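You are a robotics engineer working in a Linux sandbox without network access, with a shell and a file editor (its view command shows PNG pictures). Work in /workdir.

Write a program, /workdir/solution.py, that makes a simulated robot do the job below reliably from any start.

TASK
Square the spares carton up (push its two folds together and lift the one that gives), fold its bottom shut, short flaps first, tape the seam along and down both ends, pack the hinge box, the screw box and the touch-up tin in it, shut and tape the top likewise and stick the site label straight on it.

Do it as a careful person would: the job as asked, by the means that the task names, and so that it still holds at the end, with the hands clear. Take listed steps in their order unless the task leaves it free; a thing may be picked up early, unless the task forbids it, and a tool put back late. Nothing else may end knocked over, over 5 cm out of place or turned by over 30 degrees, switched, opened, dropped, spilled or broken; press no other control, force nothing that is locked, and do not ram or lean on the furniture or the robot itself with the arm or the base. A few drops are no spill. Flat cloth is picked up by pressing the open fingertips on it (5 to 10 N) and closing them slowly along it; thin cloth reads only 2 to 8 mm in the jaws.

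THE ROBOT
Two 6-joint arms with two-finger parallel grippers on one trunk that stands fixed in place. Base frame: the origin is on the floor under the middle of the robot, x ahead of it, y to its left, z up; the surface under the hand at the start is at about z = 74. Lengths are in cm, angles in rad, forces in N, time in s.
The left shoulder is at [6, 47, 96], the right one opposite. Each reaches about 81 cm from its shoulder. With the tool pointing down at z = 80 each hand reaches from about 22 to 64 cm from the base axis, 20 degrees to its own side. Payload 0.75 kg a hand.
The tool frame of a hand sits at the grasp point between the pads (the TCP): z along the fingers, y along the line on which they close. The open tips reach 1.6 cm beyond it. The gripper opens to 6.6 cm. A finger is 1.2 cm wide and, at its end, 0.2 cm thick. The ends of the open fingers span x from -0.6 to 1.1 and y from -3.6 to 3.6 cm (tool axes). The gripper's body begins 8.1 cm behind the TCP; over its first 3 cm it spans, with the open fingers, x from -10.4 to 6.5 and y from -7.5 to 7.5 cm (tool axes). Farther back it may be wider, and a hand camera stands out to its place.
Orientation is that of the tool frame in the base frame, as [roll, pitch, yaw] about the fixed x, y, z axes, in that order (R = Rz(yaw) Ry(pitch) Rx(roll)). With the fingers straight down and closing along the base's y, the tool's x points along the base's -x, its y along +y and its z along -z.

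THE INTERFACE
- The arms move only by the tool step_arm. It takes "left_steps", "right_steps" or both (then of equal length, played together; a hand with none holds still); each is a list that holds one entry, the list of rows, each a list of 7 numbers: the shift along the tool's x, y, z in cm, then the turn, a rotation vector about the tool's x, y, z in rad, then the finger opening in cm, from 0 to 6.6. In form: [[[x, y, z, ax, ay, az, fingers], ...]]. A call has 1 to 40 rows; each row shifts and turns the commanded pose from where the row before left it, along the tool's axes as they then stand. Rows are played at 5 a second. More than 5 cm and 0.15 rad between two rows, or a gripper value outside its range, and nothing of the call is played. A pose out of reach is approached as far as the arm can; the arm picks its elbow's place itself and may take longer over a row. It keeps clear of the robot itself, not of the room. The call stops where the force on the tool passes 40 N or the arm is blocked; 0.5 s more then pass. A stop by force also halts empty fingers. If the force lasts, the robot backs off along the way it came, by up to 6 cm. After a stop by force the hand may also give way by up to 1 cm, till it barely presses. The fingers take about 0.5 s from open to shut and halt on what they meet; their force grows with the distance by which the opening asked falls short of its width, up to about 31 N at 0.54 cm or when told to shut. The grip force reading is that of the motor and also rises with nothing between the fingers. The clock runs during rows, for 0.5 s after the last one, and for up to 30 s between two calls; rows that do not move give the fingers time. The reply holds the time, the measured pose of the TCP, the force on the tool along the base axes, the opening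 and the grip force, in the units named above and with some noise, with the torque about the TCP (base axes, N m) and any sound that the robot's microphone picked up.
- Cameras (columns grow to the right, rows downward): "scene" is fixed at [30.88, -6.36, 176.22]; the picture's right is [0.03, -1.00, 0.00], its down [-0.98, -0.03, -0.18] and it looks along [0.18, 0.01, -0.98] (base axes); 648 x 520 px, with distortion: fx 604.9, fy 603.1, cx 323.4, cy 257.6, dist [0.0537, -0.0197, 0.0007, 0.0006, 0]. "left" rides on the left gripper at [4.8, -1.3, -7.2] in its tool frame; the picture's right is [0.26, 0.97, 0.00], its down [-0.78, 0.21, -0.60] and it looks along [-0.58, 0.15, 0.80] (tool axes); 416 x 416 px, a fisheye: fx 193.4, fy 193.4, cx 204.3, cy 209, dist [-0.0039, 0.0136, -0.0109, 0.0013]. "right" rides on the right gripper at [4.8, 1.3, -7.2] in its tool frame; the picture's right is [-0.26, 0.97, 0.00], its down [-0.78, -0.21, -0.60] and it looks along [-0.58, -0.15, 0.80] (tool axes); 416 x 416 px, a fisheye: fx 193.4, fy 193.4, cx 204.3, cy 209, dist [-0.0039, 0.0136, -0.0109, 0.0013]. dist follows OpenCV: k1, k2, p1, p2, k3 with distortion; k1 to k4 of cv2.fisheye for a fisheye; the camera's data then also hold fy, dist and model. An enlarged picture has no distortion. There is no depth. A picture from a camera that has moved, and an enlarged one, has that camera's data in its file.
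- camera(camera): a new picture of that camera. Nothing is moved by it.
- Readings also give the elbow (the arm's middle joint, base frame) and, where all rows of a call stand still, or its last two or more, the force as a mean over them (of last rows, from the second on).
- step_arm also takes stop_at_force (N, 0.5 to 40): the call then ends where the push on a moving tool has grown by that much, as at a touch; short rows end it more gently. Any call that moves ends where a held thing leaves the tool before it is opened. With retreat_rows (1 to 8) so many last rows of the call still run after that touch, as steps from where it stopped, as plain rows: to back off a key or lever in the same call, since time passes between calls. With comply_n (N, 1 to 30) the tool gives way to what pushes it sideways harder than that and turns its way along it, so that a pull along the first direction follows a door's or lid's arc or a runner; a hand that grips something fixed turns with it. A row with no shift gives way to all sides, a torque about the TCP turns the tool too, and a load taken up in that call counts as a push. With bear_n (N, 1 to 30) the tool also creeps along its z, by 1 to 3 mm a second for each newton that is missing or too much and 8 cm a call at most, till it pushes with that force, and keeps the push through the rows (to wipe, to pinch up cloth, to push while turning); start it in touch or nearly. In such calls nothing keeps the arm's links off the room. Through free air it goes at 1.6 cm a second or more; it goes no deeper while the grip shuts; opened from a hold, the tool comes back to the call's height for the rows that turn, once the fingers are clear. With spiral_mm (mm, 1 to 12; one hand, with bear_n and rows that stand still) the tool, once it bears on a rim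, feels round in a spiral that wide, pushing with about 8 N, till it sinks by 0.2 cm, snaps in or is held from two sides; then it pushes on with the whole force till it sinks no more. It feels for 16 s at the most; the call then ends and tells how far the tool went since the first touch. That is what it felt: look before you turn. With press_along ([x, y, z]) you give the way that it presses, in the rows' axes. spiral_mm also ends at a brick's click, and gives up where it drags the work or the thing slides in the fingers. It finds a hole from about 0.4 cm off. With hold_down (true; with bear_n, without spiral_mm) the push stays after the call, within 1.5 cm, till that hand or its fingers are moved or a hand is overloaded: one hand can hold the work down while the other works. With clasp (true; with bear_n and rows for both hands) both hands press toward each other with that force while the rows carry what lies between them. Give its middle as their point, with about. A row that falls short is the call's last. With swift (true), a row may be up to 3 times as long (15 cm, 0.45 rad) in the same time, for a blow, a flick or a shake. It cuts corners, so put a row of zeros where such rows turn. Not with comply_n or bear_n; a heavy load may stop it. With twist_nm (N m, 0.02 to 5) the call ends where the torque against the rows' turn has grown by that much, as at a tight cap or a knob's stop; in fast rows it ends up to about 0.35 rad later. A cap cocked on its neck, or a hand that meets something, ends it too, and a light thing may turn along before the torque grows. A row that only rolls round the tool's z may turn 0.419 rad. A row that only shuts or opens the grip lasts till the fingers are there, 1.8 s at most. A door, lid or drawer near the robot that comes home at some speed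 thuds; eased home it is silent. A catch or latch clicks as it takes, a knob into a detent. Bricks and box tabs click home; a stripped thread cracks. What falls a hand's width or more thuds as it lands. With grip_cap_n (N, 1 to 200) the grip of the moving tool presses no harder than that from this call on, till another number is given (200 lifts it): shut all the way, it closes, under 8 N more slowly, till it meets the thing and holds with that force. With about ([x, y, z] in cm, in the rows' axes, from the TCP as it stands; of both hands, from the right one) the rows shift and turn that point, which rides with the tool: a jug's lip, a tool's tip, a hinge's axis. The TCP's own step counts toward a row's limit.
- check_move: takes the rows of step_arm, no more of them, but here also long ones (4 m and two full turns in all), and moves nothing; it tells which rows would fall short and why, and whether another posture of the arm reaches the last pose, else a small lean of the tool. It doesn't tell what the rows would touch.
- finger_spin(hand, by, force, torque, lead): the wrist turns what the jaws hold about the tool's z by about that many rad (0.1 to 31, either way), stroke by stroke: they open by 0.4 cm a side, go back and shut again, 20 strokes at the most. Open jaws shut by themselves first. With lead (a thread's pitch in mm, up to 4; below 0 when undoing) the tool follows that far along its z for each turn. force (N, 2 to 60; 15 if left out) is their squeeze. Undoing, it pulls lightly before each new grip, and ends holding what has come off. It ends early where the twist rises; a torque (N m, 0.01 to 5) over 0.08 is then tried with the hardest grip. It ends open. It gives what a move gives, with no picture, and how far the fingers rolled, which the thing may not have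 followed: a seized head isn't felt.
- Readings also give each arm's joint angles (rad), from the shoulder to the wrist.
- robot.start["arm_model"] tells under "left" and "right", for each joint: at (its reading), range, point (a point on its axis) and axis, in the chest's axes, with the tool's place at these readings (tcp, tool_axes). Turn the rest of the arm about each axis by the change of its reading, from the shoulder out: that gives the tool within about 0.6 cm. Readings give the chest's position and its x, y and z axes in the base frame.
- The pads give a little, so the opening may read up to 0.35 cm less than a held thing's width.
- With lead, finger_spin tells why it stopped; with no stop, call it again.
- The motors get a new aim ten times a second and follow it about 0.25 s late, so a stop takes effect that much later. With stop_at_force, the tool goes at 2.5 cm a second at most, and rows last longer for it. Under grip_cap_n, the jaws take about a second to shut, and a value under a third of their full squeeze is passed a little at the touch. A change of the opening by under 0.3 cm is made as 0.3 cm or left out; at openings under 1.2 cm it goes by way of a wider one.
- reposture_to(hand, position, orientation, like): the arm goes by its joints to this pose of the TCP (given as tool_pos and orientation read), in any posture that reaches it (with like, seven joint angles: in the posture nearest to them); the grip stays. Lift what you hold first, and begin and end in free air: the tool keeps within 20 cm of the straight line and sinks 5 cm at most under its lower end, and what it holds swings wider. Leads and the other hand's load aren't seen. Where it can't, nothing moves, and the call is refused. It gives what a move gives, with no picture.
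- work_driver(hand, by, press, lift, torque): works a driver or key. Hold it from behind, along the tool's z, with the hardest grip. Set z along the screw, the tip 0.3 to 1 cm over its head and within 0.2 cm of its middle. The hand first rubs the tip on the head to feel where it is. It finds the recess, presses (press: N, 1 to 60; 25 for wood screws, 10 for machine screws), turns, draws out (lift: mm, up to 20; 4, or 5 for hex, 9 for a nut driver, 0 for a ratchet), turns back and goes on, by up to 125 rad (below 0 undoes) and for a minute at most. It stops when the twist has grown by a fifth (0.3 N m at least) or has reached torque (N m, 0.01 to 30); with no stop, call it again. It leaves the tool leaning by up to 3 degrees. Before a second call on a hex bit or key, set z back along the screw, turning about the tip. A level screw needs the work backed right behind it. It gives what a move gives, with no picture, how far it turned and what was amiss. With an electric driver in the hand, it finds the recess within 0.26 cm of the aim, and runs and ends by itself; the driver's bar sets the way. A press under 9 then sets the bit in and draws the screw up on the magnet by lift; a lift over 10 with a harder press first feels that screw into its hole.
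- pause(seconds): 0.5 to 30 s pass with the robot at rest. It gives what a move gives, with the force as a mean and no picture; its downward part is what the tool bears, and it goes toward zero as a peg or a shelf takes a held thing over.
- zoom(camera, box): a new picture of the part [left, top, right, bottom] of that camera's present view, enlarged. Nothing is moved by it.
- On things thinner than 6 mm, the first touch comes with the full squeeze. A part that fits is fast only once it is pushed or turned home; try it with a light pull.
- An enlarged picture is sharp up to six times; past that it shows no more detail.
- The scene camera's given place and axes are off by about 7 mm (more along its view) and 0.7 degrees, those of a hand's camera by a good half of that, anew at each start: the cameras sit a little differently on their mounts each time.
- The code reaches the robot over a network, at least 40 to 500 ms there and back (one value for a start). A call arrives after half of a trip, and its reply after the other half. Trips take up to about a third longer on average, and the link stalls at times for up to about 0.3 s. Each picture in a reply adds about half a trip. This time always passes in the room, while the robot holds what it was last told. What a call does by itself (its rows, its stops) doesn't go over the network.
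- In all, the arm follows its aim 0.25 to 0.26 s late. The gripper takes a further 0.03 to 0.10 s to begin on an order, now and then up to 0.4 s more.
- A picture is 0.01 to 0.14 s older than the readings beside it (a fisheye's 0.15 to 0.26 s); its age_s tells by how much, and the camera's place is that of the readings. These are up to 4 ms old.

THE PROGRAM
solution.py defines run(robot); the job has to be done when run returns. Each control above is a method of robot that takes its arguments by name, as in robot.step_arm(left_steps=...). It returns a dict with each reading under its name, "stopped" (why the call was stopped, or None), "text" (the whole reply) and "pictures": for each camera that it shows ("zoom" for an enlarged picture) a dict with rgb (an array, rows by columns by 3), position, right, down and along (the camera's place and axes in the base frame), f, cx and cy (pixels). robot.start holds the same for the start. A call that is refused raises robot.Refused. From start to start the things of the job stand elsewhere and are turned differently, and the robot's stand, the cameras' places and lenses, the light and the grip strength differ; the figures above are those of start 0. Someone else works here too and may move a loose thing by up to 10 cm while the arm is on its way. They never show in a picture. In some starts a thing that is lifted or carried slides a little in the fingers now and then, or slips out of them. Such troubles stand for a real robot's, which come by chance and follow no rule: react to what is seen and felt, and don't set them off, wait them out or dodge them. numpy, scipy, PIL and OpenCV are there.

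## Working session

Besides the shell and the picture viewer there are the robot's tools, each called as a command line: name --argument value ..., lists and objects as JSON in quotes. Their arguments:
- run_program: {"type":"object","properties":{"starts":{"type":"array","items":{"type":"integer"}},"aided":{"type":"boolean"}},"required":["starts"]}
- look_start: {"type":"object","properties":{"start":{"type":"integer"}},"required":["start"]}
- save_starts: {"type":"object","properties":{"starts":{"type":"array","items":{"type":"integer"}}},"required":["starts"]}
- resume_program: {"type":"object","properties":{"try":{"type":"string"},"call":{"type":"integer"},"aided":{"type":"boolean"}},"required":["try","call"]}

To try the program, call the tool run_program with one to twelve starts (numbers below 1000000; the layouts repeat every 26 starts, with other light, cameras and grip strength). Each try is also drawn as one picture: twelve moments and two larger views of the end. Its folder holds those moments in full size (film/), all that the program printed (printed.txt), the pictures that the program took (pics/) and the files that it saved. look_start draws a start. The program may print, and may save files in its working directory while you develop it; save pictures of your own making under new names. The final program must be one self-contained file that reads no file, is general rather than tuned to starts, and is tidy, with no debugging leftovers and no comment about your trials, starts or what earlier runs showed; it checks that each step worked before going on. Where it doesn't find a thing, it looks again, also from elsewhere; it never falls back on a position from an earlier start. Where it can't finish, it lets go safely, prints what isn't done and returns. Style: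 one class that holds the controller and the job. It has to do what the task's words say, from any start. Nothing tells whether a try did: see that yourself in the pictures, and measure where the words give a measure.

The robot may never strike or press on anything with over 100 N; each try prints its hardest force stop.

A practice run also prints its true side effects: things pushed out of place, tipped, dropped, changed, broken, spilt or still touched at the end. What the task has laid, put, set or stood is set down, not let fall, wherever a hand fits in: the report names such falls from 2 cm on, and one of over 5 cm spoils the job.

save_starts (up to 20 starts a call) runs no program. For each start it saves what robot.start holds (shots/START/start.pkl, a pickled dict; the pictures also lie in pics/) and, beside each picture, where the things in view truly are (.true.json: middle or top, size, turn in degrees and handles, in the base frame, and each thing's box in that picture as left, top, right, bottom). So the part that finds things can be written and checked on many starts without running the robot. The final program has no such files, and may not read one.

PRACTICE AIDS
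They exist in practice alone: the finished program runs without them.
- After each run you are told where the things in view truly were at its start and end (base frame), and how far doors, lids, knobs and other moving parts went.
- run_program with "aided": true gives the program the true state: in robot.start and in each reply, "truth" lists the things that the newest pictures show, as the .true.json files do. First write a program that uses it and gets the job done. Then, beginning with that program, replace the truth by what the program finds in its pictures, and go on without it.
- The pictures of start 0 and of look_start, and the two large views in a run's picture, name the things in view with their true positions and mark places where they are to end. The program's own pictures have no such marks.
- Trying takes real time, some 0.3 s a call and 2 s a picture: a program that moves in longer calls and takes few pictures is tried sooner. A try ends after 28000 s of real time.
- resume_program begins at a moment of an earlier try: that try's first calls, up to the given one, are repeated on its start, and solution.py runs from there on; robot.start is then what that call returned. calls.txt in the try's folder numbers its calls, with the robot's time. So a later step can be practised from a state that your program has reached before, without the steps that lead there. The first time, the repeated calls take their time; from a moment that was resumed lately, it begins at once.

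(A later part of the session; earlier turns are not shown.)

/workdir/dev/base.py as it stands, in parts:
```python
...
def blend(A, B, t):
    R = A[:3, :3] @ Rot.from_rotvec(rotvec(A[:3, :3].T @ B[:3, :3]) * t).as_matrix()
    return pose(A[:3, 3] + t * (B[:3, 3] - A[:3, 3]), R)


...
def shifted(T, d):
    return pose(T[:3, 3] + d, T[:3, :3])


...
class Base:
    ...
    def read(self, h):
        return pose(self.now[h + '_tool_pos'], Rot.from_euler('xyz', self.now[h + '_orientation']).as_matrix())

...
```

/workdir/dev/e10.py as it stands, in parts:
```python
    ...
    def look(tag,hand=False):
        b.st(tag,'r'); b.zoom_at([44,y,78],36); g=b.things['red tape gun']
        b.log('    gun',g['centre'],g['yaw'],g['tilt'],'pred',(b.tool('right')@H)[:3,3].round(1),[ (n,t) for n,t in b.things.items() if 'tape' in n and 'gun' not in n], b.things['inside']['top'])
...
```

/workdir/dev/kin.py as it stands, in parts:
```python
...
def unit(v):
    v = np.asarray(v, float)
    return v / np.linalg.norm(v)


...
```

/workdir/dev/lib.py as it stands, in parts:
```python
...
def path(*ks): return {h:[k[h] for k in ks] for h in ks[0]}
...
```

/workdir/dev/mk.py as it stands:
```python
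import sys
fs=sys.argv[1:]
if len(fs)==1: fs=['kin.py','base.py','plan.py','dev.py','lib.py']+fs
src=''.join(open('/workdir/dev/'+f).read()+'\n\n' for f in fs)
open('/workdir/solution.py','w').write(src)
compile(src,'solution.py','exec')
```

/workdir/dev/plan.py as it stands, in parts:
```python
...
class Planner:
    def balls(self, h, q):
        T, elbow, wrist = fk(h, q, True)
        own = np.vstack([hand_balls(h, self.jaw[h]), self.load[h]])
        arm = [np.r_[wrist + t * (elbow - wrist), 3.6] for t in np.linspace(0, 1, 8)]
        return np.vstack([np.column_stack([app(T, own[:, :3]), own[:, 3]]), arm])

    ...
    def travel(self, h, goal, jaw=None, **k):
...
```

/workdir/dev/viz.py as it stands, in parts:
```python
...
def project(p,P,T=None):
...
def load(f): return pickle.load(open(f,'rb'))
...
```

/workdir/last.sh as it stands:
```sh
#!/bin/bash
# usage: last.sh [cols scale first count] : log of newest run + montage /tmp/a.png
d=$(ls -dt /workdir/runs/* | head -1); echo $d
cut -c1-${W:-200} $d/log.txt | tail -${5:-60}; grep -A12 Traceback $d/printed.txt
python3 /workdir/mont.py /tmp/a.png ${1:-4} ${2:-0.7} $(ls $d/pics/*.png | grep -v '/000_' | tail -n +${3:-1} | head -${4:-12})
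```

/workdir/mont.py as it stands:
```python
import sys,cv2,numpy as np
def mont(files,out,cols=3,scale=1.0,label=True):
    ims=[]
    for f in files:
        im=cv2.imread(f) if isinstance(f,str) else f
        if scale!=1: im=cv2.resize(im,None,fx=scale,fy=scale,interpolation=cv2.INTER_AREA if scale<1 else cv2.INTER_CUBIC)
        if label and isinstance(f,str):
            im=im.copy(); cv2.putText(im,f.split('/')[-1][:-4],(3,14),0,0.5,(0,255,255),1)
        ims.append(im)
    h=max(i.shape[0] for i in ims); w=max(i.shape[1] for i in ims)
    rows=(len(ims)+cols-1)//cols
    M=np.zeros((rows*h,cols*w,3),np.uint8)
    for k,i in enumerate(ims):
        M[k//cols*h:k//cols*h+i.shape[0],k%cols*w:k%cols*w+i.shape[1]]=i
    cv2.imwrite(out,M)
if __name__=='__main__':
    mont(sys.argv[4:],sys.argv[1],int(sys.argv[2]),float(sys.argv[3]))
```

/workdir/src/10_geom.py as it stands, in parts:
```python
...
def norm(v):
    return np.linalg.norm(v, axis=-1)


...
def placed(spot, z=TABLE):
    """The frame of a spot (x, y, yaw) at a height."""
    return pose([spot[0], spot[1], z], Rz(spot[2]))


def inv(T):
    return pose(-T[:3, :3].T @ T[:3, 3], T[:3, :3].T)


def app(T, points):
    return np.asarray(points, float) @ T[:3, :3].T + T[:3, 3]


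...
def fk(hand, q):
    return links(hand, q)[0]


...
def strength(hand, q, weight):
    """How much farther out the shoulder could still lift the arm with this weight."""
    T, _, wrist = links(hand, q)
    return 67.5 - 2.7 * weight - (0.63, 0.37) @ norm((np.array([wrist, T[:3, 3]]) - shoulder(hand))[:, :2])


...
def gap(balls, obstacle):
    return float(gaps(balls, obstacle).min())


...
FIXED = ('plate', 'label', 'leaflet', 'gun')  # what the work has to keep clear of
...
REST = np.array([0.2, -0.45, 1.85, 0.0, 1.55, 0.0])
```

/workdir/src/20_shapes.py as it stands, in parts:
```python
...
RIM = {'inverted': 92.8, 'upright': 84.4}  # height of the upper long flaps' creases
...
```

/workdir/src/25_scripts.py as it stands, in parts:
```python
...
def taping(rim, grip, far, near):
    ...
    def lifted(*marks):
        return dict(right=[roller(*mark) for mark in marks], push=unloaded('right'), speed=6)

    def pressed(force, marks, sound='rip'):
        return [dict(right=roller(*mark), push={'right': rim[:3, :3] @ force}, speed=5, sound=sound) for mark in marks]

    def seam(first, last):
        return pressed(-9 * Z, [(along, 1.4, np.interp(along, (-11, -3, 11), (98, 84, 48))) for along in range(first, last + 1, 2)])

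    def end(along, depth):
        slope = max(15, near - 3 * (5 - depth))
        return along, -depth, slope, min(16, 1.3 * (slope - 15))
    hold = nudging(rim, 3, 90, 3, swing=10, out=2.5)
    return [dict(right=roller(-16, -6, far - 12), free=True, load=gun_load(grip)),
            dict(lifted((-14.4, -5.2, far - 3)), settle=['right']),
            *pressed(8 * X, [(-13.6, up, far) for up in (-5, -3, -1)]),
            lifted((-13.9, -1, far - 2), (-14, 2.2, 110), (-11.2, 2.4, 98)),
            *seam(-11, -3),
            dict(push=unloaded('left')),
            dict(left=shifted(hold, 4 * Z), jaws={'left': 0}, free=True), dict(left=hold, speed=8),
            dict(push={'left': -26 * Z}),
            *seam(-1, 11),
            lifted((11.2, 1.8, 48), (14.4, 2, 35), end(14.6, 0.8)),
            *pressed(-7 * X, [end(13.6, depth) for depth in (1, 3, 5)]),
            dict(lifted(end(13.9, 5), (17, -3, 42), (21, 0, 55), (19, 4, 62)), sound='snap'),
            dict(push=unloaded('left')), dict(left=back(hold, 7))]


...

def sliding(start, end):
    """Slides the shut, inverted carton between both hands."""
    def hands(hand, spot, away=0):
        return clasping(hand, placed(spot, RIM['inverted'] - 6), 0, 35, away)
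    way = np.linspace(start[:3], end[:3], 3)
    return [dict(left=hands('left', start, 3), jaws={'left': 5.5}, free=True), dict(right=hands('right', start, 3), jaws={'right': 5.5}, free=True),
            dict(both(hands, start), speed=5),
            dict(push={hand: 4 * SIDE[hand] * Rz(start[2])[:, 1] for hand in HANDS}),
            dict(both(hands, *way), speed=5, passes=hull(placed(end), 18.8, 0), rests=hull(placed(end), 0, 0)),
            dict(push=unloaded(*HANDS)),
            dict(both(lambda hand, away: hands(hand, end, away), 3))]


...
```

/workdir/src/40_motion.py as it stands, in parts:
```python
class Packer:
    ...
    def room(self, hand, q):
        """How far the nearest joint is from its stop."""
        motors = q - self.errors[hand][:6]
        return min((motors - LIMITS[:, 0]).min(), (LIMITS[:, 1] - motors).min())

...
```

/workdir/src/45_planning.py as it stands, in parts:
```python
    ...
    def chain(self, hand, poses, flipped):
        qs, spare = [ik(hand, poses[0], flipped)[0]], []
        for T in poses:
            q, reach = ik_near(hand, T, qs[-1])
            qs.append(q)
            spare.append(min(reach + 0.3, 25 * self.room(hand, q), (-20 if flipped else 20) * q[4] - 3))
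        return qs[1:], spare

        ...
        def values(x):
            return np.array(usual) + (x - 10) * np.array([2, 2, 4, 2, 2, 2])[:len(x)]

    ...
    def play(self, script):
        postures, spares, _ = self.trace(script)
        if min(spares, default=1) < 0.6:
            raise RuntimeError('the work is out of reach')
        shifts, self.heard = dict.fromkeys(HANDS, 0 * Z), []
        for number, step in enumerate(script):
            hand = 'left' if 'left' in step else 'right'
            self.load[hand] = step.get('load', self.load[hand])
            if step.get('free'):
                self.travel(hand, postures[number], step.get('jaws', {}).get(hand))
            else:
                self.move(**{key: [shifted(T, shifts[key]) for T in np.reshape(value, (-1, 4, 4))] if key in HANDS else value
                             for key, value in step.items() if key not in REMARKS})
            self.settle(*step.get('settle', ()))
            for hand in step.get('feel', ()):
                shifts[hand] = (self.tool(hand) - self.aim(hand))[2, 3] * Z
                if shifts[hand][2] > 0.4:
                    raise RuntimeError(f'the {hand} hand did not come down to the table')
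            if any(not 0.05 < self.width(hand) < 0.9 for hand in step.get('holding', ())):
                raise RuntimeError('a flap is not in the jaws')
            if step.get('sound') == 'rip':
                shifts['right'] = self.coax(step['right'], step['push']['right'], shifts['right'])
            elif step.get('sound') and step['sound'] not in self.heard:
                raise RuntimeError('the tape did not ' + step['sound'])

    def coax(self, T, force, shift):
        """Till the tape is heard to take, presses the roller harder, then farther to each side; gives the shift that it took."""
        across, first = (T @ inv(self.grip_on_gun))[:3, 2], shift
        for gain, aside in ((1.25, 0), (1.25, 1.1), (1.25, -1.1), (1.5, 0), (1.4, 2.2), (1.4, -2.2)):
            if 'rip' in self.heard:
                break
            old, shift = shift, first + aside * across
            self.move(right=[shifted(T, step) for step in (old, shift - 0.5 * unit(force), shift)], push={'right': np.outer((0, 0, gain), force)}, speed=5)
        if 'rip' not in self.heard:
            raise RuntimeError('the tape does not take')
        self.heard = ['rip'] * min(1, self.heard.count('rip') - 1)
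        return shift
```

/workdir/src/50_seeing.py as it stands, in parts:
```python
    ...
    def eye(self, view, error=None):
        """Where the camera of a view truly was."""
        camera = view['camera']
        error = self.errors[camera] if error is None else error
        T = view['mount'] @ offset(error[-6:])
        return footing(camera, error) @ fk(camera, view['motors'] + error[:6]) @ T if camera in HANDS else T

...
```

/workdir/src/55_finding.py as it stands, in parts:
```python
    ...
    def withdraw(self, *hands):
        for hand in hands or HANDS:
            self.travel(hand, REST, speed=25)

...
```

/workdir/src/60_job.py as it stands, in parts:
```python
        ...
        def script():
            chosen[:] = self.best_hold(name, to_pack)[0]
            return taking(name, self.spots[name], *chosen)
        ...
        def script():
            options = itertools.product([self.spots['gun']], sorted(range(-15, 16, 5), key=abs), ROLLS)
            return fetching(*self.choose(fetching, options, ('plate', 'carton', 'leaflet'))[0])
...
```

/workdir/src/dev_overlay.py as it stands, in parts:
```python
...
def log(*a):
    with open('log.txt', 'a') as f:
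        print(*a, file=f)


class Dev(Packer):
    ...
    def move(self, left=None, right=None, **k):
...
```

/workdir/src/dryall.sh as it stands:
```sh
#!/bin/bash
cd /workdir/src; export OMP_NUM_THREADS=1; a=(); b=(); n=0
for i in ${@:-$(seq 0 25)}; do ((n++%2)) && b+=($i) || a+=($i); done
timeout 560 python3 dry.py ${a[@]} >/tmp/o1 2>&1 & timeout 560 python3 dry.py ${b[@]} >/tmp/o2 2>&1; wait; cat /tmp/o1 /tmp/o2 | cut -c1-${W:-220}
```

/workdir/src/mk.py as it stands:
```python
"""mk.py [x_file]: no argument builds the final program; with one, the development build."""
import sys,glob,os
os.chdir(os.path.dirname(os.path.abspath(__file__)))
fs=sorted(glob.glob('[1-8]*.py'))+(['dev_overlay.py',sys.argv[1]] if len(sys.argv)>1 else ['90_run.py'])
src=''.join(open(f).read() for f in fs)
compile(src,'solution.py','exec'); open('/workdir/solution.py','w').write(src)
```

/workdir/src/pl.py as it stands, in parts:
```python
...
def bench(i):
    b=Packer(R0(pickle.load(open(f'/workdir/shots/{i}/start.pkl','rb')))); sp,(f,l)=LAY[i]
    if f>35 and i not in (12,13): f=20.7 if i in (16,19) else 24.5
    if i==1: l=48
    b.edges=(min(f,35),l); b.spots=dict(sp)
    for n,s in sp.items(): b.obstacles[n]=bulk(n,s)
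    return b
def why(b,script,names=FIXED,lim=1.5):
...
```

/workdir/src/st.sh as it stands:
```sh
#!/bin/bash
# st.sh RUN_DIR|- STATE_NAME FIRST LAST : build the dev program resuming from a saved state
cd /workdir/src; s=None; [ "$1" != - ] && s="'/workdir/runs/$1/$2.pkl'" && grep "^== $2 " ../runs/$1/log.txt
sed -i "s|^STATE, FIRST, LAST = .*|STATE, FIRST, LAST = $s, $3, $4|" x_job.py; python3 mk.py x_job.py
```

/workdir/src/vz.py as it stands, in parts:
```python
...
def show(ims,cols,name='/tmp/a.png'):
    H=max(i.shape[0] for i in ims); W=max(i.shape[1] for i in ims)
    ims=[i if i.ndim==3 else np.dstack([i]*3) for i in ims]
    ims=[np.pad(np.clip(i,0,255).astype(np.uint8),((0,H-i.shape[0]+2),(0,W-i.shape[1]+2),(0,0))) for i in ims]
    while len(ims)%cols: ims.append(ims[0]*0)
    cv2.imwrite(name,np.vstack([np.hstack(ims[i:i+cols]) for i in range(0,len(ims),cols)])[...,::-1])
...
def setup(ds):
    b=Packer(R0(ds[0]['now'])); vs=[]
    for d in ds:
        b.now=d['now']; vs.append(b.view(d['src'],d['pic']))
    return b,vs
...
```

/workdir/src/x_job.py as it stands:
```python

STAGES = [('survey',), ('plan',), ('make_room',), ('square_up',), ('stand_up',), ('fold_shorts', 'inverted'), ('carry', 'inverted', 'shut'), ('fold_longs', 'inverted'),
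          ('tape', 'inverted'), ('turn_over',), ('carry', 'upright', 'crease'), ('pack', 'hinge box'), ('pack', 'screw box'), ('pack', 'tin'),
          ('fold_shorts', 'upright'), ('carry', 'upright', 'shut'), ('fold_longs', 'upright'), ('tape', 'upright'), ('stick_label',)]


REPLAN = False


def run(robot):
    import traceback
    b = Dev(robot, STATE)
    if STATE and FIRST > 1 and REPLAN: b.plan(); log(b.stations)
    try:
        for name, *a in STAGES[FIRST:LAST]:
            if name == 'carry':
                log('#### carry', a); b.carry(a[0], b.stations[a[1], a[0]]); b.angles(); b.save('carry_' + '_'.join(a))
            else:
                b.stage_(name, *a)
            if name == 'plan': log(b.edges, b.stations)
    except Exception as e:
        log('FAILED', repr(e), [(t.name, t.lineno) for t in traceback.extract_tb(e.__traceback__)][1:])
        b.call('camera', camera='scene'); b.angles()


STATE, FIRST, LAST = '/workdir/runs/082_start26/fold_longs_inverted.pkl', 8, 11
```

View /tmp/a.png

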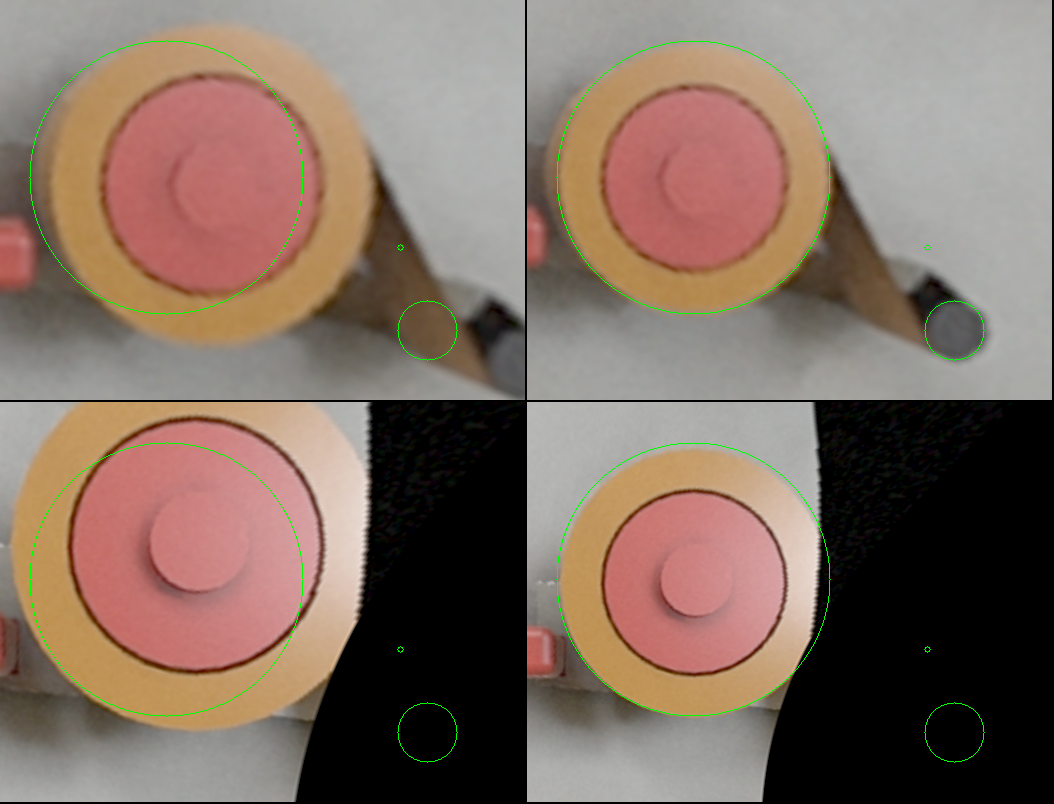

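```bash
cd /workdir/src; python3 - <<'E'
s=open('25_scripts.py').read()
s=s.replace("[end(13.6, depth) for depth in (1, 3, 5)]),","[end(13.6, depth) for depth in (1, 3)]), *pressed(-7 * X, [end(13.6, 5)], ''),")
open('25_scripts.py','w').write(s)
s=open('dev_overlay.py').read()
s+='''
    def peek(self, state):
        K = placed(self.spots[state], RIM[state]); rnd = np.random.default_rng(0)
        for hand, e in (('left', 1), ('right', -1)):
            best = (-9, None); target = app(K, [12.4 * e, 0, -3])
            for _ in range(1500):
                q = REST + rnd.normal(0, 1, 6) * [.5, .7, .6, .9, .6, .8]
                if self.room(hand, q) < .2 or q[4] < .4 or strength(hand, q, 0) < 2 or q[2] < .6: continue
                T = fk(hand, q); w = app(T, [4.8, 0, -7.2]) - target; al = T[:3, :3] @ [-.3, 0, .95]
                sc = unit(w) @ K[:3, 0] * e - 0.01 * norm(w) + min(0, -unit(w) @ al - 0.9) * 3
                if sc > best[0] and min(gap(self.balls(hand, q), o) for o in self.obstacles.values()) > 3: best = (sc, q)
            self.travel(hand, best[1], 6.6); self.look(hand); self.withdraw(hand)
'''
open('dev_overlay.py','w').write(s)
s=open('x_job.py').read()
s=s.replace("            if name == 'plan': log(b.edges, b.stations)\n","            if name == 'plan': log(b.edges, b.stations)\n            if name == 'tape' and PEEK: b.peek(*a)\n").replace("REPLAN = False","REPLAN, PEEK = False, True")
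open('x_job.py','w').write(s)
E
./st.sh 082_start26 fold_longs_inverted 8 19
```

```text
== fold_longs_inverted call 189 t 430
```

resume_program --try "082_start26" --call 189 --aided true

```text
start 26: the program ran to its end; ended at 571 s after 60 calls; force stops 0; side effects: none; picture: runs/086_start26/film.png
truly, at the start (base frame, cm): spares carton middle [50.0, -11.5, 74.2], turned -90.0 degrees; hinge box middle [45.9, 22.0, 75.8], turned -91.0 degrees; spares carton inside top [45.5, -11.5, 82.8], turned -90.0 degrees; screw box middle [46.3, 9.3, 75.9], turned -115.0 degrees; touch-up tin middle [33.6, 8.6, 76.0], turned -113.0 degrees; site label middle [60.5, 13.0, 81.5], turned -90.0 degrees; spares carton back bottom flap middle [40.6, -28.5, 75.2], turned to 0.0 degrees (shut 90.0, open 0.0); spares carton back wall middle [50.0, -28.5, 75.2], turned to 178.0 degrees (shut 90.0, open 0.0); spares carton front bottom flap middle [40.6, -11.5, 74.2], turned to 0.0 degrees (shut 90.0, open 0.0); spares carton left bottom flap middle [41.0, -8.0, 74.9], turned to 0.0 degrees (shut 90.0, open 0.0); spares carton left wall middle [50.0, -8.0, 74.9], turned to 2.0 degrees (shut 90.0, open 0.0); spares carton back top flap middle [59.4, -28.5, 75.2], turned to 0.0 degrees (shut 90.0, open 0.0); spares carton front top flap middle [59.4, -11.5, 74.2], turned to 0.0 degrees (shut 90.0, open 0.0); spares carton left top flap middle [59.0, -8.0, 74.9], turned to 0.0 degrees (shut 90.0, open 0.0); label feeder middle [63.1, 13.0, 77.7], turned -90.0 degrees; red tape gun middle [50.9, -53.3, 76.9], turned 5.0 degrees
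truly, at the end (base frame, cm): spares carton middle [39.0, -18.6, 87.6], turned -31.0 degrees; hinge box middle [46.6, 26.4, 75.8], turned 0.0 degrees; spares carton inside top [43.4, -11.1, 92.1], turned -31.0 degrees; screw box middle [60.2, 26.4, 75.9], turned -90.0 degrees; touch-up tin middle [36.7, 36.4, 76.0], turned -113.0 degrees; site label middle [60.5, 13.0, 81.5], turned -90.0 degrees; spares carton front bottom flap middle [41.2, -14.9, 92.7], turned to 90.2 degrees (shut 90.0, open 0.0); spares carton right bottom flap middle [50.0, -15.1, 92.3], turned to 90.0 degrees (shut 90.0, open 0.0); spares carton left bottom flap middle [36.6, -6.9, 92.3], turned to 90.0 degrees (shut 90.0, open 0.0); spares carton right wall middle [53.7, -17.2, 87.6], turned to 91.3 degrees (shut 90.0, open 0.0); spares carton front top flap middle [39.1, -18.5, 78.3], turned to 1.6 degrees (shut 90.0, open 0.0); red tape gun middle [51.0, -52.7, 76.9], turned 1.0 degrees; spares carton back bottom flap middle [45.3, -7.2, 92.7], turned to 90.3 degrees (shut 90.0, open 0.0)
truly, parts that move: spares carton back bottom flap turns from 90 (shut) to 0 (open) degrees: 0 at the start, 0 to 90.3 on the way, 90.3 at the end; spares carton back wall turns from 90 (shut) to 0 (open) degrees: 178 at the start, 88.7 to 178 on the way, 88.7 at the end; spares carton front bottom flap turns from 90 (shut) to 0 (open) degrees: 0 at the start, 0 to 90.3 on the way, 90.2 at the end; spares carton left bottom flap turns from 90 (shut) to 0 (open) degrees: 0 at the start, 0 to 90 on the way, 90 at the end; spares carton left wall turns from 90 (shut) to 0 (open) degrees: 2 at the start, 2 to 91.3 on the way, 91.3 at the end; spares carton back top flap turns from 90 (shut) to 0 (open) degrees: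 0 at the start, 0 to 2.6 on the way, 0.4 at the end; spares carton front top flap turns from 90 (shut) to 0 (open) degrees: 0 at the start, -0.4 to 1.6 on the way, 1.6 at the end; spares carton left top flap turns from 90 (shut) to 0 (open) degrees: 0 at the start, 0 to 0.1 on the way, 0.1 at the end
```

```bash
cd /workdir; W=170 ./last.sh 3 0.6 5 6 210 | sed 's/R p\[[^]]*\] e\[[^]]*\] \(.*roller\)/\1/' | tail -n +48
```

```text
[223] coax:1259 F[ 0.  2. 11.] w2.18 roller [ 9.  -0.1  1. ] aim [ 9.  -0.   1.4] s52
[224] tape:1696 F[-0. -6.  3.] w2.22 roller [10.3  0.1  0.7] aim [11.  -0.   1.4] s46
  NOTE 225 heard: rip
[225] coax:1259 F[1. 2. 9.] w2.2 roller [11.  0.  1.] aim [11.   0.   1.4] s46
[226] tape:1696 F[ 1. -6. -2.] w2.18 roller [14.5 -0.1 -1. ] aim [14.6  0.  -0.8] s14
  NOTE 227 heard: rip
[227] tape:1696 F[-7. 10. -8.] w2.2 roller [13.6 -0.2 -0.9] aim [13.6  0.  -1. ] s13
  NOTE 228 heard: rip
[228] tape:1696 F[-5.  4. -8.] w2.26 roller [13.1 -0.1 -2.9] aim [13.6  0.  -3. ] s19
[229] tape:1696 F[-5. -3. -4.] w2.26 roller [12.9 -0.2 -4.9] aim [13.6  0.  -5. ] s25
  NOTE 230 heard: snap
[230] tape:1696 F[-1.  2. -9.] w2.26 roller [19.  -0.1  3.2] aim [19. -0.  4.] s61
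[231] tape:1696 L p[44.  -3.1 94.7] e[-0.1 -0.1  0.1] F[ 1. -2.  4.] w0.0
[232] tape:1696 L p[45.6  1.8 99.7] e[-0.1  0.2  0.1] F[ 6. -5. -1.] w0.0
[233] lay_gun_down:1684 F[ 4.  2. -2.] w2.18 roller [-0.9 11.5 39.6] aim [-1.2 11.3 39.6] s164
[235] lay_gun_down:1684 F[-6.  4. -2.] w2.18 roller [-39.9  28.5  -9.5] aim [-40.2  28.3  -8.4] s1
[236] lay_gun_down:1684 F[ 7. -1. -7.] w2.18 roller [-42.7  28.6 -14.9] aim [-42.5  28.7 -15.4] s-1
[237] lay_gun_down:1684 R p[ 48.1 -54.9  76.1] e[ 0.1 -0.   0.1] F[ 3. -0.  5.] w2.18
[238] lay_gun_down:1684 R p[ 48. -55.  76.] e[ 0.1 -0.1  0.1] F[ 1. -1.  5.] w5.47
[239] lay_gun_down:1684 R p[ 48.  -54.8  86.4] e[0.  0.  0.4] F[ 0.  0. -5.] w5.5
[240] tape:1698 L p[ 31.   42.4 110.3] e[-0.3  0.2 -0.4] F[ 4. -0.  2.] w0.0
[241] tape:1698 R p[ 30.6 -42.4 111.4] e[-0.5 -0.2 -0.2] F[ 4. -0.  3.] w5.5
  find inverted  share [0.69 0.69] [ 43.4 -10.8 149.7  92.1  90.   90.   90.   90. ] true [ 43.4 -11.1 149.   91.3  90.   90.   90.2  90.3]
       T bbf=90 fbf=90 lbf=90 rbf=90 lw=91 rw=91 | spares [39.0, -18.6, 87.6] y-31.0 t90 | inside [43.4, -11.1, 92.1] y-31.0 tNone
== tape_inverted call 242 t 555
[243] peek:1895 L p[28.6 22.2 97.8] e[ 0.1 -0.1  0.2] F[-0.  0.  3.] w6.58
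[245] peek:1895 L p[ 31.1  42.2 110.7] e[-0.2  0.  -0. ] F[ 2. -0. -2.] w6.58
[246] peek:1895 R p[ 59.8 -29.6 100.8] e[ 0.5  0.2 -0. ] F[-7.  1.  2.] w6.59
[248] peek:1895 R p[ 30.9 -42.6 111.7] e[-0.2 -0.3  0.2] F[4. 0. 3.] w6.59
#### turn_over () t=570 cpu=3
  tight turn_over:1703 l0reach=-0.8 l0j2=-2.5 l2reach=-1.0 l2j2=-2.5 l4reach=-1.0 l4j2=-2.5
FAILED RuntimeError('the work is out of reach') [('stage_', 1853), ('turn_over', 1703), ('play', 1784), ('play', 1230)]
       T bbf=90 fbf=90 lbf=90 rbf=90 rw=91 | spares [39.0, -18.6, 87.6] y-31.0 t90 | inside [43.4, -11.1, 92.1] y-31.0 tNone
```

```bash
cd /workdir/src; grep -c "rip" ../runs/086_start26/log.txt;  sed 's/R p\[[^]]*\] e\[[^]]*\] \(.*roller\)/\1/' ../runs/086_start26/log.txt | sed -n 9,47p | grep -v "L p" | tr '\n' ' ' | sed 's/ NOTE [0-9]* heard://g; s/tape:1696 //g; s/  */ /g'; cat > /tmp/t4.py <<'E'
exec(open('/workdir/src/vz.py').read())
run=sys.argv[1]; state=sys.argv[2]
st=pickle.load(open(f'/workdir/runs/{run}/tape_{state}.pkl','rb'))
ims=[]; K=placed(st['spots'][state],RIM[state])
for f in [f for f in sorted(glob.glob(f'/workdir/runs/{run}/dump/*t.pkl')) if int(os.path.basename(f)[:4])>st['calls']][:2]:
    d=pickle.load(open(f,'rb')); b,vs=setup([d]); b.errors=st['errors']; v=vs[0]; e=1 if 'left' in f else -1
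    ys,zs=np.meshgrid(np.arange(-10,10,0.04),np.arange(3,-13,-0.04)); P=app(K,np.dstack([0*ys+12.4*e,ys*e,zs]))
    px=project(v['picture'],b.eye(v),P).astype(np.float32)
    im=cv2.remap(v['picture']['rgb'],px[...,0],px[...,1],cv2.INTER_CUBIC); im=(255*(im/255.)**0.6).astype(np.uint8)
    for z in range(0,11,2): cv2.line(im,(0,int((3+z)/.04)),(130,int((3+z)/.04)),(0,255,0))
    ims+=[v['picture']['rgb'],im]
show(ims,2)
E
python3 /tmp/t4.py 086_start26 inverted
```

```text
17
 slip [0.63 0.62 0.63 0.63 0.61 0.22] roller [ 0.27 0. -0.26] swing 1.8 gun in hand (age 0): centre [-0.3 0.2 0. ] handle [-0.3 0.1 -0.1] pivot -0.8 [201] F[ 7. 0. -7.] w2.18 roller [-16.1 0. -6.3] aim [-16. -0. -6.] s110 [202] F[-8. -1. -3.] w2.18 roller [-14.5 0.1 -4.8] aim [-14.4 -0. -5.2] s119 rip [203] F[ 6. -3. -2.] w2.22 roller [-13. -0.2 -4.8] aim [-13.6 -0. -5. ] s123 rip [204] F[ 5. -2. -9.] w2.26 roller [-12.7 -0.3 -3. ] aim [-13.6 0. -3. ] s123 [205] F[ 6. -2. -9.] w2.26 roller [-12.6 -0.2 -1. ] aim [-13.6 -0. -1. ] s123 rip [206] coax:1259 F[16. -1. -6.] w2.29 roller [-12.3 -0.5 -0.8] aim [-13.6 -0. -1. ] s123 [207] F[10. 3. -5.] w2.18 roller [-11.1 -0. 2.2] aim [-11.2 0. 2.4] s98 rip [208] F[2. 1. 9.] w2.18 roller [-11.2 -0.1 1.5] aim [-11. 0. 1.4] s98 rip [209] F[7. 1. 5.] w2.18 roller [-9.7 0.2 1.4] aim [-9. -0. 1.4] s93 rip [210] F[7. 1. 4.] w2.18 roller [-7.9 0.3 1.4] aim [-7. 0. 1.4] s89 rip [211] F[6. 3. 3.] w2.18 roller [-5.7 0.3 1.4] aim [-5. -0. 1.4] s86 rip [212] F[6. 0. 5.] w2.18 roller [-4. 0.2 1.4] aim [-3. 0. 1.4] s82 rip [217] F[5. 2. 4.] w2.18 roller [-1.8 0.2 1.4] aim [-1. 0. 1.4] s77 rip [218] F[6. 3. 4.] w2.18 roller [0.1 0.2 1.3] aim [1. 0. 1.4] s72 rip [219] F[5. 3. 4.] w2.18 roller [2. 0.3 1.3] aim [ 3. -0. 1.4] s66 rip [220] F[3. 5. 3.] w2.18 roller [4.1 0.3 1.2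] aim [5. 0. 1.4] s61 rip [221] F[1. 1. 5.] w2.18 roller [6.6 0.3 1.2] aim [7. 0. 1.4] s57 [222] F[ 1. -0. 7.] w2.2 roller [8.2 0.2 0.9] aim [9. 0. 1.4] s51 rip [223] coax:1259 F[ 0. 2. 11.] w2.18 roller [ 9. -0.1 1. ] aim [ 9. -0. 1.4] s52 
```

View /tmp/a.png

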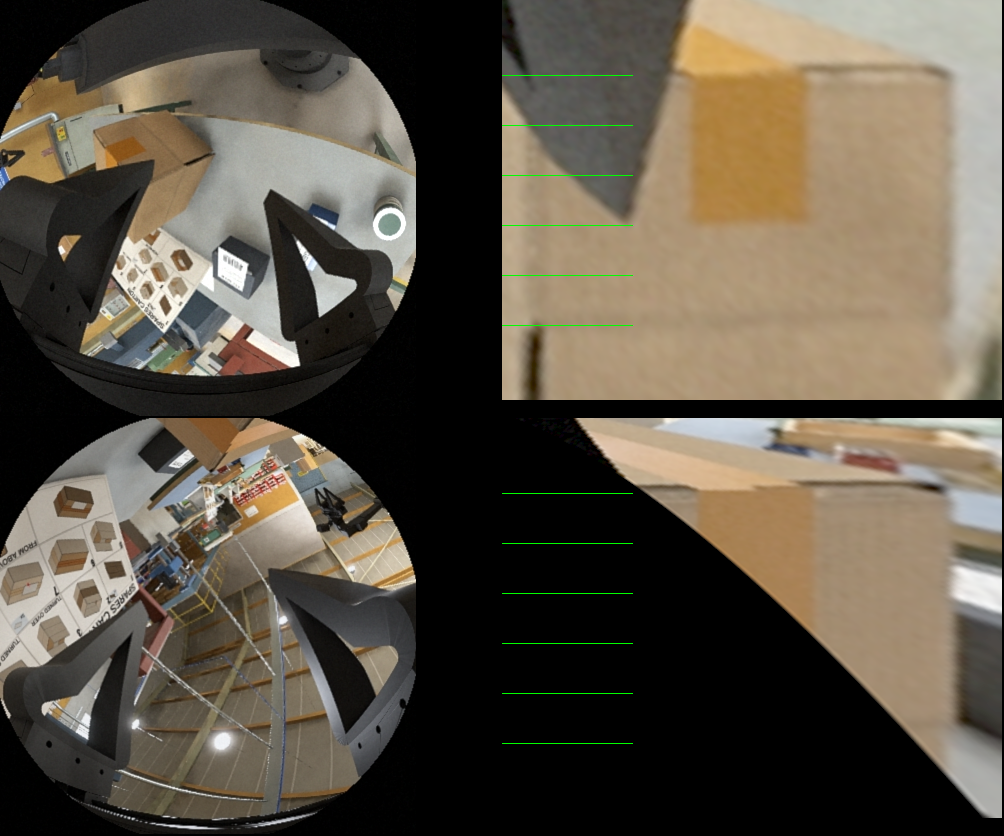

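```bash
cd /workdir/src; python3 - <<'E'
s=open('25_scripts.py').read()
s=s.replace("def sliding(start, end):","def sliding(start, end, slope=55):").replace("RIM['inverted'] - 6), 0, 35, away)","RIM['inverted'] - 6), 0, slope, away)")
s=s.replace("[(along, 1.4, np.interp(along, (-11, -3, 11), (98, 84, 48))) for","[(along + 0.5, 1.3, np.interp(along, (-11, -3, 11), (98, 84, 48))) for")
s=s.replace("lifted((11.2, 1.8, 48)","lifted((11.7, 1.8, 48)").replace("for up in (-5, -3, -1)]","for up in (-4.8, -2.6, -0.6)]").replace("lifted((-13.9, -1, far - 2)","lifted((-13.9, -0.6, far - 2)")
open('25_scripts.py','w').write(s)
s=open('45_planning.py').read()
old=s[s.index("    def coax("):]
new='''    def coax(self, before, step, shift):
        """Till the tape is heard to take, rolls over the last stretch again, harder and farther to each side; gives the shift that it took."""
        T, force = step['right'], step['push']['right']
        start = before['right'] if 'sound' in before else T
        across, first = (T @ inv(self.grip_on_gun))[:3, 2], shift
        for gain, aside in ((1.25, 0), (1.25, 1.1), (1.25, -1.1), (1.5, 0), (1.4, 2.2), (1.4, -2.2)):
            if 'rip' in self.heard:
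                break
            old, shift = shift, first + aside * across
            way = [shifted(T, old), shifted(start, shift - 0.5 * unit(force)), shifted(start, shift), shifted(blend(start, T, 1.2), shift)]
            self.move(right=way, push={'right': np.outer((0, 0, gain, gain), force)}, speed=5)
        if 'rip' not in self.heard:
            raise RuntimeError('the tape does not take')
        self.heard.remove('rip')
        return shift
'''
s=s.replace(old,new).replace("self.coax(step['right'], step['push']['right'], shifts['right'])","self.coax(script[number - 1], step, shifts['right'])")
open('45_planning.py','w').write(s)
E
./st.sh 086_start26 tape_inverted 9 19
```

```text
== tape_inverted call 242 t 555
```

resume_program --try "086_start26" --call 242 --aided true

```text
start 26: the program ran to its end; ended at 555 s after 1 calls; force stops 0; side effects: none; picture: runs/087_start26/film.png
truly, at the start (base frame, cm): spares carton middle [50.0, -11.5, 74.2], turned -90.0 degrees; hinge box middle [45.9, 22.0, 75.8], turned -91.0 degrees; spares carton inside top [45.5, -11.5, 82.8], turned -90.0 degrees; screw box middle [46.3, 9.3, 75.9], turned -115.0 degrees; touch-up tin middle [33.6, 8.6, 76.0], turned -113.0 degrees; site label middle [60.5, 13.0, 81.5], turned -90.0 degrees; spares carton back bottom flap middle [40.6, -28.5, 75.2], turned to 0.0 degrees (shut 90.0, open 0.0); spares carton back wall middle [50.0, -28.5, 75.2], turned to 178.0 degrees (shut 90.0, open 0.0); spares carton front bottom flap middle [40.6, -11.5, 74.2], turned to 0.0 degrees (shut 90.0, open 0.0); spares carton left bottom flap middle [41.0, -8.0, 74.9], turned to 0.0 degrees (shut 90.0, open 0.0); spares carton left wall middle [50.0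, -8.0, 74.9], turned to 2.0 degrees (shut 90.0, open 0.0); spares carton back top flap middle [59.4, -28.5, 75.2], turned to 0.0 degrees (shut 90.0, open 0.0); spares carton front top flap middle [59.4, -11.5, 74.2], turned to 0.0 degrees (shut 90.0, open 0.0); spares carton left top flap middle [59.0, -8.0, 74.9], turned to 0.0 degrees (shut 90.0, open 0.0); label feeder middle [63.1, 13.0, 77.7], turned -90.0 degrees; red tape gun middle [50.9, -53.3, 76.9], turned 5.0 degrees
truly, at the end (base frame, cm): spares carton middle [39.0, -18.6, 87.6], turned -31.0 degrees; hinge box middle [46.6, 26.4, 75.8], turned 0.0 degrees; spares carton inside top [43.4, -11.1, 92.1], turned -31.0 degrees; screw box middle [60.2, 26.4, 75.9], turned -90.0 degrees; touch-up tin middle [36.7, 36.4, 76.0], turned -113.0 degrees; site label middle [60.5, 13.0, 81.5], turned -90.0 degrees; spares carton front bottom flap middle [41.2, -14.9, 92.7], turned to 90.2 degrees (shut 90.0, open 0.0); spares carton right bottom flap middle [50.0, -15.1, 92.3], turned to 90.0 degrees (shut 90.0, open 0.0); spares carton left bottom flap middle [36.6, -6.9, 92.3], turned to 90.0 degrees (shut 90.0, open 0.0); spares carton front top flap middle [39.1, -18.5, 78.3], turned to 1.6 degrees (shut 90.0, open 0.0); spares carton right wall middle [53.7, -17.2, 87.6], turned to 91.3 degrees (shut 90.0, open 0.0); red tape gun middle [51.0, -52.7, 76.9], turned 1.0 degrees; spares carton back bottom flap middle [45.3, -7.2, 92.7], turned to 90.3 degrees (shut 90.0, open 0.0); spares carton left wall middle [32.8, -4.8, 87.6], turned to 91.3 degrees (shut 90.0, open 0.0)
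truly, parts that move: spares carton back bottom flap turns from 90 (shut) to 0 (open) degrees: 0 at the start, 0 to 90.3 on the way, 90.3 at the end; spares carton back wall turns from 90 (shut) to 0 (open) degrees: 178 at the start, 88.7 to 178 on the way, 88.7 at the end; spares carton front bottom flap turns from 90 (shut) to 0 (open) degrees: 0 at the start, 0 to 90.3 on the way, 90.2 at the end; spares carton left bottom flap turns from 90 (shut) to 0 (open) degrees: 0 at the start, 0 to 90 on the way, 90 at the end; spares carton left wall turns from 90 (shut) to 0 (open) degrees: 2 at the start, 2 to 91.3 on the way, 91.3 at the end; spares carton back top flap turns from 90 (shut) to 0 (open) degrees: 0 at the start, 0 to 2.6 on the way, 0.4 at the end; spares carton front top flap turns from 90 (shut) to 0 (open) degrees: 0 at the start, -0.5 to 1.6 on the way, 1.6 at the end; spares carton left top flap turns from 90 (shut) to 0 (open) degrees: 0 at the start, 0 to 0.1 on the way, 0.1 at the end
```

```bash
cd /workdir; W=170 ./last.sh 3 0.6 1 6 210 | sed 's/R p\[[^]]*\] e\[[^]]*\] \(.*roller\)/\1/; s/  */ /g' 
```

```text
/workdir/runs/087_start26
#### turn_over () t=555 cpu=1
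 tight turn_over:1706 l0reach=-1.7 l0j2=-0.4 l2reach=-2.0 l2j2=-0.4 l4reach=-2.0 l4j2=-0.4
FAILED RuntimeError('the work is out of reach') [('stage_', 1856), ('turn_over', 1706), ('play', 1787), ('play', 1230)]
 T bbf=90 fbf=90 lbf=90 rbf=90 ftf=2 lw=91 rw=91 | spares [39.0, -18.6, 87.6] y-31.0 t90 | inside [43.4, -11.1, 92.1] y-31.0 tNone
```

```bash
cd /workdir/src; python3 - <<'E'
s=open('25_scripts.py').read()
s=s.replace("def sliding(start, end, slope=55):","def sliding(start, end):").replace("RIM['inverted'] - 6), 0, slope, away)","RIM['inverted'] - 6), *((35, 50) if hand == 'left' else (0, 35)), away)")
open('25_scripts.py','w').write(s)
E
cat > /tmp/t3.py <<'E'
exec(open('/workdir/src/pl.py').read())
b=bench(0)
for sp in ([43.4,-11,149],[46,-13,146]): print(why(b,sliding(sp,[40,-10,180]),FIXED,4))
E
python3 /tmp/t3.py; cat dry.py; ./st.sh 086_start26 tape_inverted 9 19
```

```text
l4sing=-2.2 l6sing=-1.0 rest4=1.1
l0reach=3.5 l2reach=3.4 l4reach=3.4 l4sing=-2.2 l6sing=-1.0 rest4=1.1
"""Whole job on a stand-in robot with perception stubbed: python3 dry.py LAYOUTS (uses ../solution.py dev build)."""
import sys,os,pickle,time,traceback,numpy as np
sys.path.insert(0,'/workdir/src'); import fake
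LAY=pickle.load(open('/workdir/layouts.pkl','rb'))
src=compile(open('/workdir/solution.py').read(),'solution.py','exec')
for i in map(int,sys.argv[1:]):
    os.makedirs(f'/tmp/dry/{i}',exist_ok=True); os.chdir(f'/tmp/dry/{i}')
    if os.path.exists('log.txt'): os.remove('log.txt')
    G={'__name__':'solution'}; exec(src,G); Dev=G['Dev']; G['STIFFNESS']=G['STIFFNESS']*1e4; G['TRAIL_UP']=G['TRAIL_UP']*0; G['TRAIL_DOWN']=G['TRAIL_DOWN']*0
    class Dry(Dev):
        def survey(s):
            sp,(f,l)=LAY[i]
            if f>35 and i not in (12,13): f=20.7 if i in (16,19) else 24.5
            if i==1: l=48
            s.edges=(min(f,35),l)
            for n,v in sp.items(): s.note(n,v)
            s.withdraw()
        def check_grip(s): pass
        def look(s,c): return None
        def find(s,n,*a,**k): s.note(n,s.spots[n]); return True
        def call(s,name,**k):
            r=Dev.call(s,name,**k); s.heard+=['rip','snap']; return r
        def width(s,h):
            if s.jaw[h]>0: return s.jaw[h]
            f=sys._getframe(1)
            if f.f_code.co_name=='pick': return G['GOODS'][f.f_locals['name']][1]
            return 2.2 if f.f_code.co_name=='take_gun' else 0.25
    if os.path.exists('/workdir/src/dry_extra.py'): exec(open('/workdir/src/dry_extra.py').read())
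    G['Dev']=Dry; G['STATE'],G['FIRST'],G['LAST']=None,0,99
    f=fake.Fake(G,pickle.load(open(f'/workdir/shots/{i}/start.pkl','rb'))); t=time.time()
    G['run'](f)
    bad=[l.strip()[:230] for l in open('log.txt') if l.startswith(('FAILED','TROUBLE','  tight'))]
    print(i,round(f.t),'s cpu',round(time.time()-t),*['\n    '+x for x in bad],flush=True)
== tape_inverted call 242 t 555
```

```bash
cd /workdir/src; sed -i "s/\*((35, 50) if hand == 'left' else (0, 35)), away)/*((np.clip(190 - spot[2], 0, 40), 55) if hand == 'left' else (0, 35)), away)/" 25_scripts.py; python3 /tmp/t3.py;  ./st.sh 086_start26 tape_inverted 9 19; ./dryall.sh 0 1
```

```text
rest4=1.1
rest4=1.1
== tape_inverted call 242 t 555
0 613 s cpu 12 
    tight fold_longs:1656 r4sing=0.5 
    FAILED RuntimeError('the work is out of reach') [('stage_', 1856), ('fold_longs', 1656), ('play', 1787), ('play', 1230)]
1 584 s cpu 15 
    tight square_up:1625 c4label=0.0 
    tight fold_longs:1656 r4sing=0.3 
    FAILED RuntimeError('the work is out of reach') [('stage_', 1856), ('fold_longs', 1656), ('play', 1787), ('play', 1230)]
```

```bash
cd /workdir/src; python3 - <<'E'
s=open('45_planning.py').read()
s=s.replace("(-20 if flipped else 20) * q[4] - 3))","np.interp(-q[4] if flipped else q[4], (-2, 0.08, 0.27, 2), (-40, 0.6, 2, 40))))")
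open('45_planning.py','w').write(s)
E
./st.sh 086_start26 tape_inverted 9 19
```

```text
== tape_inverted call 242 t 555
```

resume_program --try "086_start26" --call 242 --aided true

```text
start 26: the program ran to its end; ended at 1045 s after 192 calls; force stops 0; side effects: none; picture: runs/088_start26/film.png
truly, at the start (base frame, cm): spares carton middle [50.0, -11.5, 74.2], turned -90.0 degrees; hinge box middle [45.9, 22.0, 75.8], turned -91.0 degrees; spares carton inside top [45.5, -11.5, 82.8], turned -90.0 degrees; screw box middle [46.3, 9.3, 75.9], turned -115.0 degrees; touch-up tin middle [33.6, 8.6, 76.0], turned -113.0 degrees; site label middle [60.5, 13.0, 81.5], turned -90.0 degrees; spares carton back bottom flap middle [40.6, -28.5, 75.2], turned to 0.0 degrees (shut 90.0, open 0.0); spares carton back wall middle [50.0, -28.5, 75.2], turned to 178.0 degrees (shut 90.0, open 0.0); spares carton front bottom flap middle [40.6, -11.5, 74.2], turned to 0.0 degrees (shut 90.0, open 0.0); spares carton left bottom flap middle [41.0, -8.0, 74.9], turned to 0.0 degrees (shut 90.0, open 0.0); spares carton left wall middle [50.0, -8.0, 74.9], turned to 2.0 degrees (shut 90.0, open 0.0); spares carton back top flap middle [59.4, -28.5, 75.2], turned to 0.0 degrees (shut 90.0, open 0.0); spares carton front top flap middle [59.4, -11.5, 74.2], turned to 0.0 degrees (shut 90.0, open 0.0); spares carton left top flap middle [59.0, -8.0, 74.9], turned to 0.0 degrees (shut 90.0, open 0.0); label feeder middle [63.1, 13.0, 77.7], turned -90.0 degrees; red tape gun middle [50.9, -53.3, 76.9], turned 5.0 degrees
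truly, at the end (base frame, cm): spares carton middle [38.0, -18.7, 79.2], turned 145.0 degrees; site label middle [46.3, -6.9, 84.5], turned -112.0 degrees; spares carton front top flap middle [40.5, -15.2, 84.3], turned to 90.2 degrees (shut 90.0, open 0.0); red tape gun middle [51.0, -52.4, 76.9], turned -1.0 degrees; spares carton left top flap middle [49.6, -16.1, 83.9], turned to 90.0 degrees (shut 90.0, open 0.0)
truly, parts that move: spares carton back bottom flap turns from 90 (shut) to 0 (open) degrees: 0 at the start, 0 to 90.3 on the way, 90 at the end; spares carton back wall turns from 90 (shut) to 0 (open) degrees: 178 at the start, 88.7 to 178 on the way, 89 at the end; spares carton front bottom flap turns from 90 (shut) to 0 (open) degrees: 0 at the start, 0 to 90.2 on the way, 90 at the end; spares carton left bottom flap turns from 90 (shut) to 0 (open) degrees: 0 at the start, 0 to 90 on the way, 89.7 at the end; spares carton left wall turns from 90 (shut) to 0 (open) degrees: 2 at the start, 2 to 91.3 on the way, 91 at the end; spares carton back top flap turns from 90 (shut) to 0 (open) degrees: 0 at the start, -0.6 to 90.3 on the way, 90.3 at the end; spares carton front top flap turns from 90 (shut) to 0 (open) degrees: 0 at the start, -1.7 to 90.3 on the way, 90.2 at the end; spares carton left top flap turns from 90 (shut) to 0 (open) degrees: 0 at the start, 0 to 129.7 on the way, 90 at the end
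```

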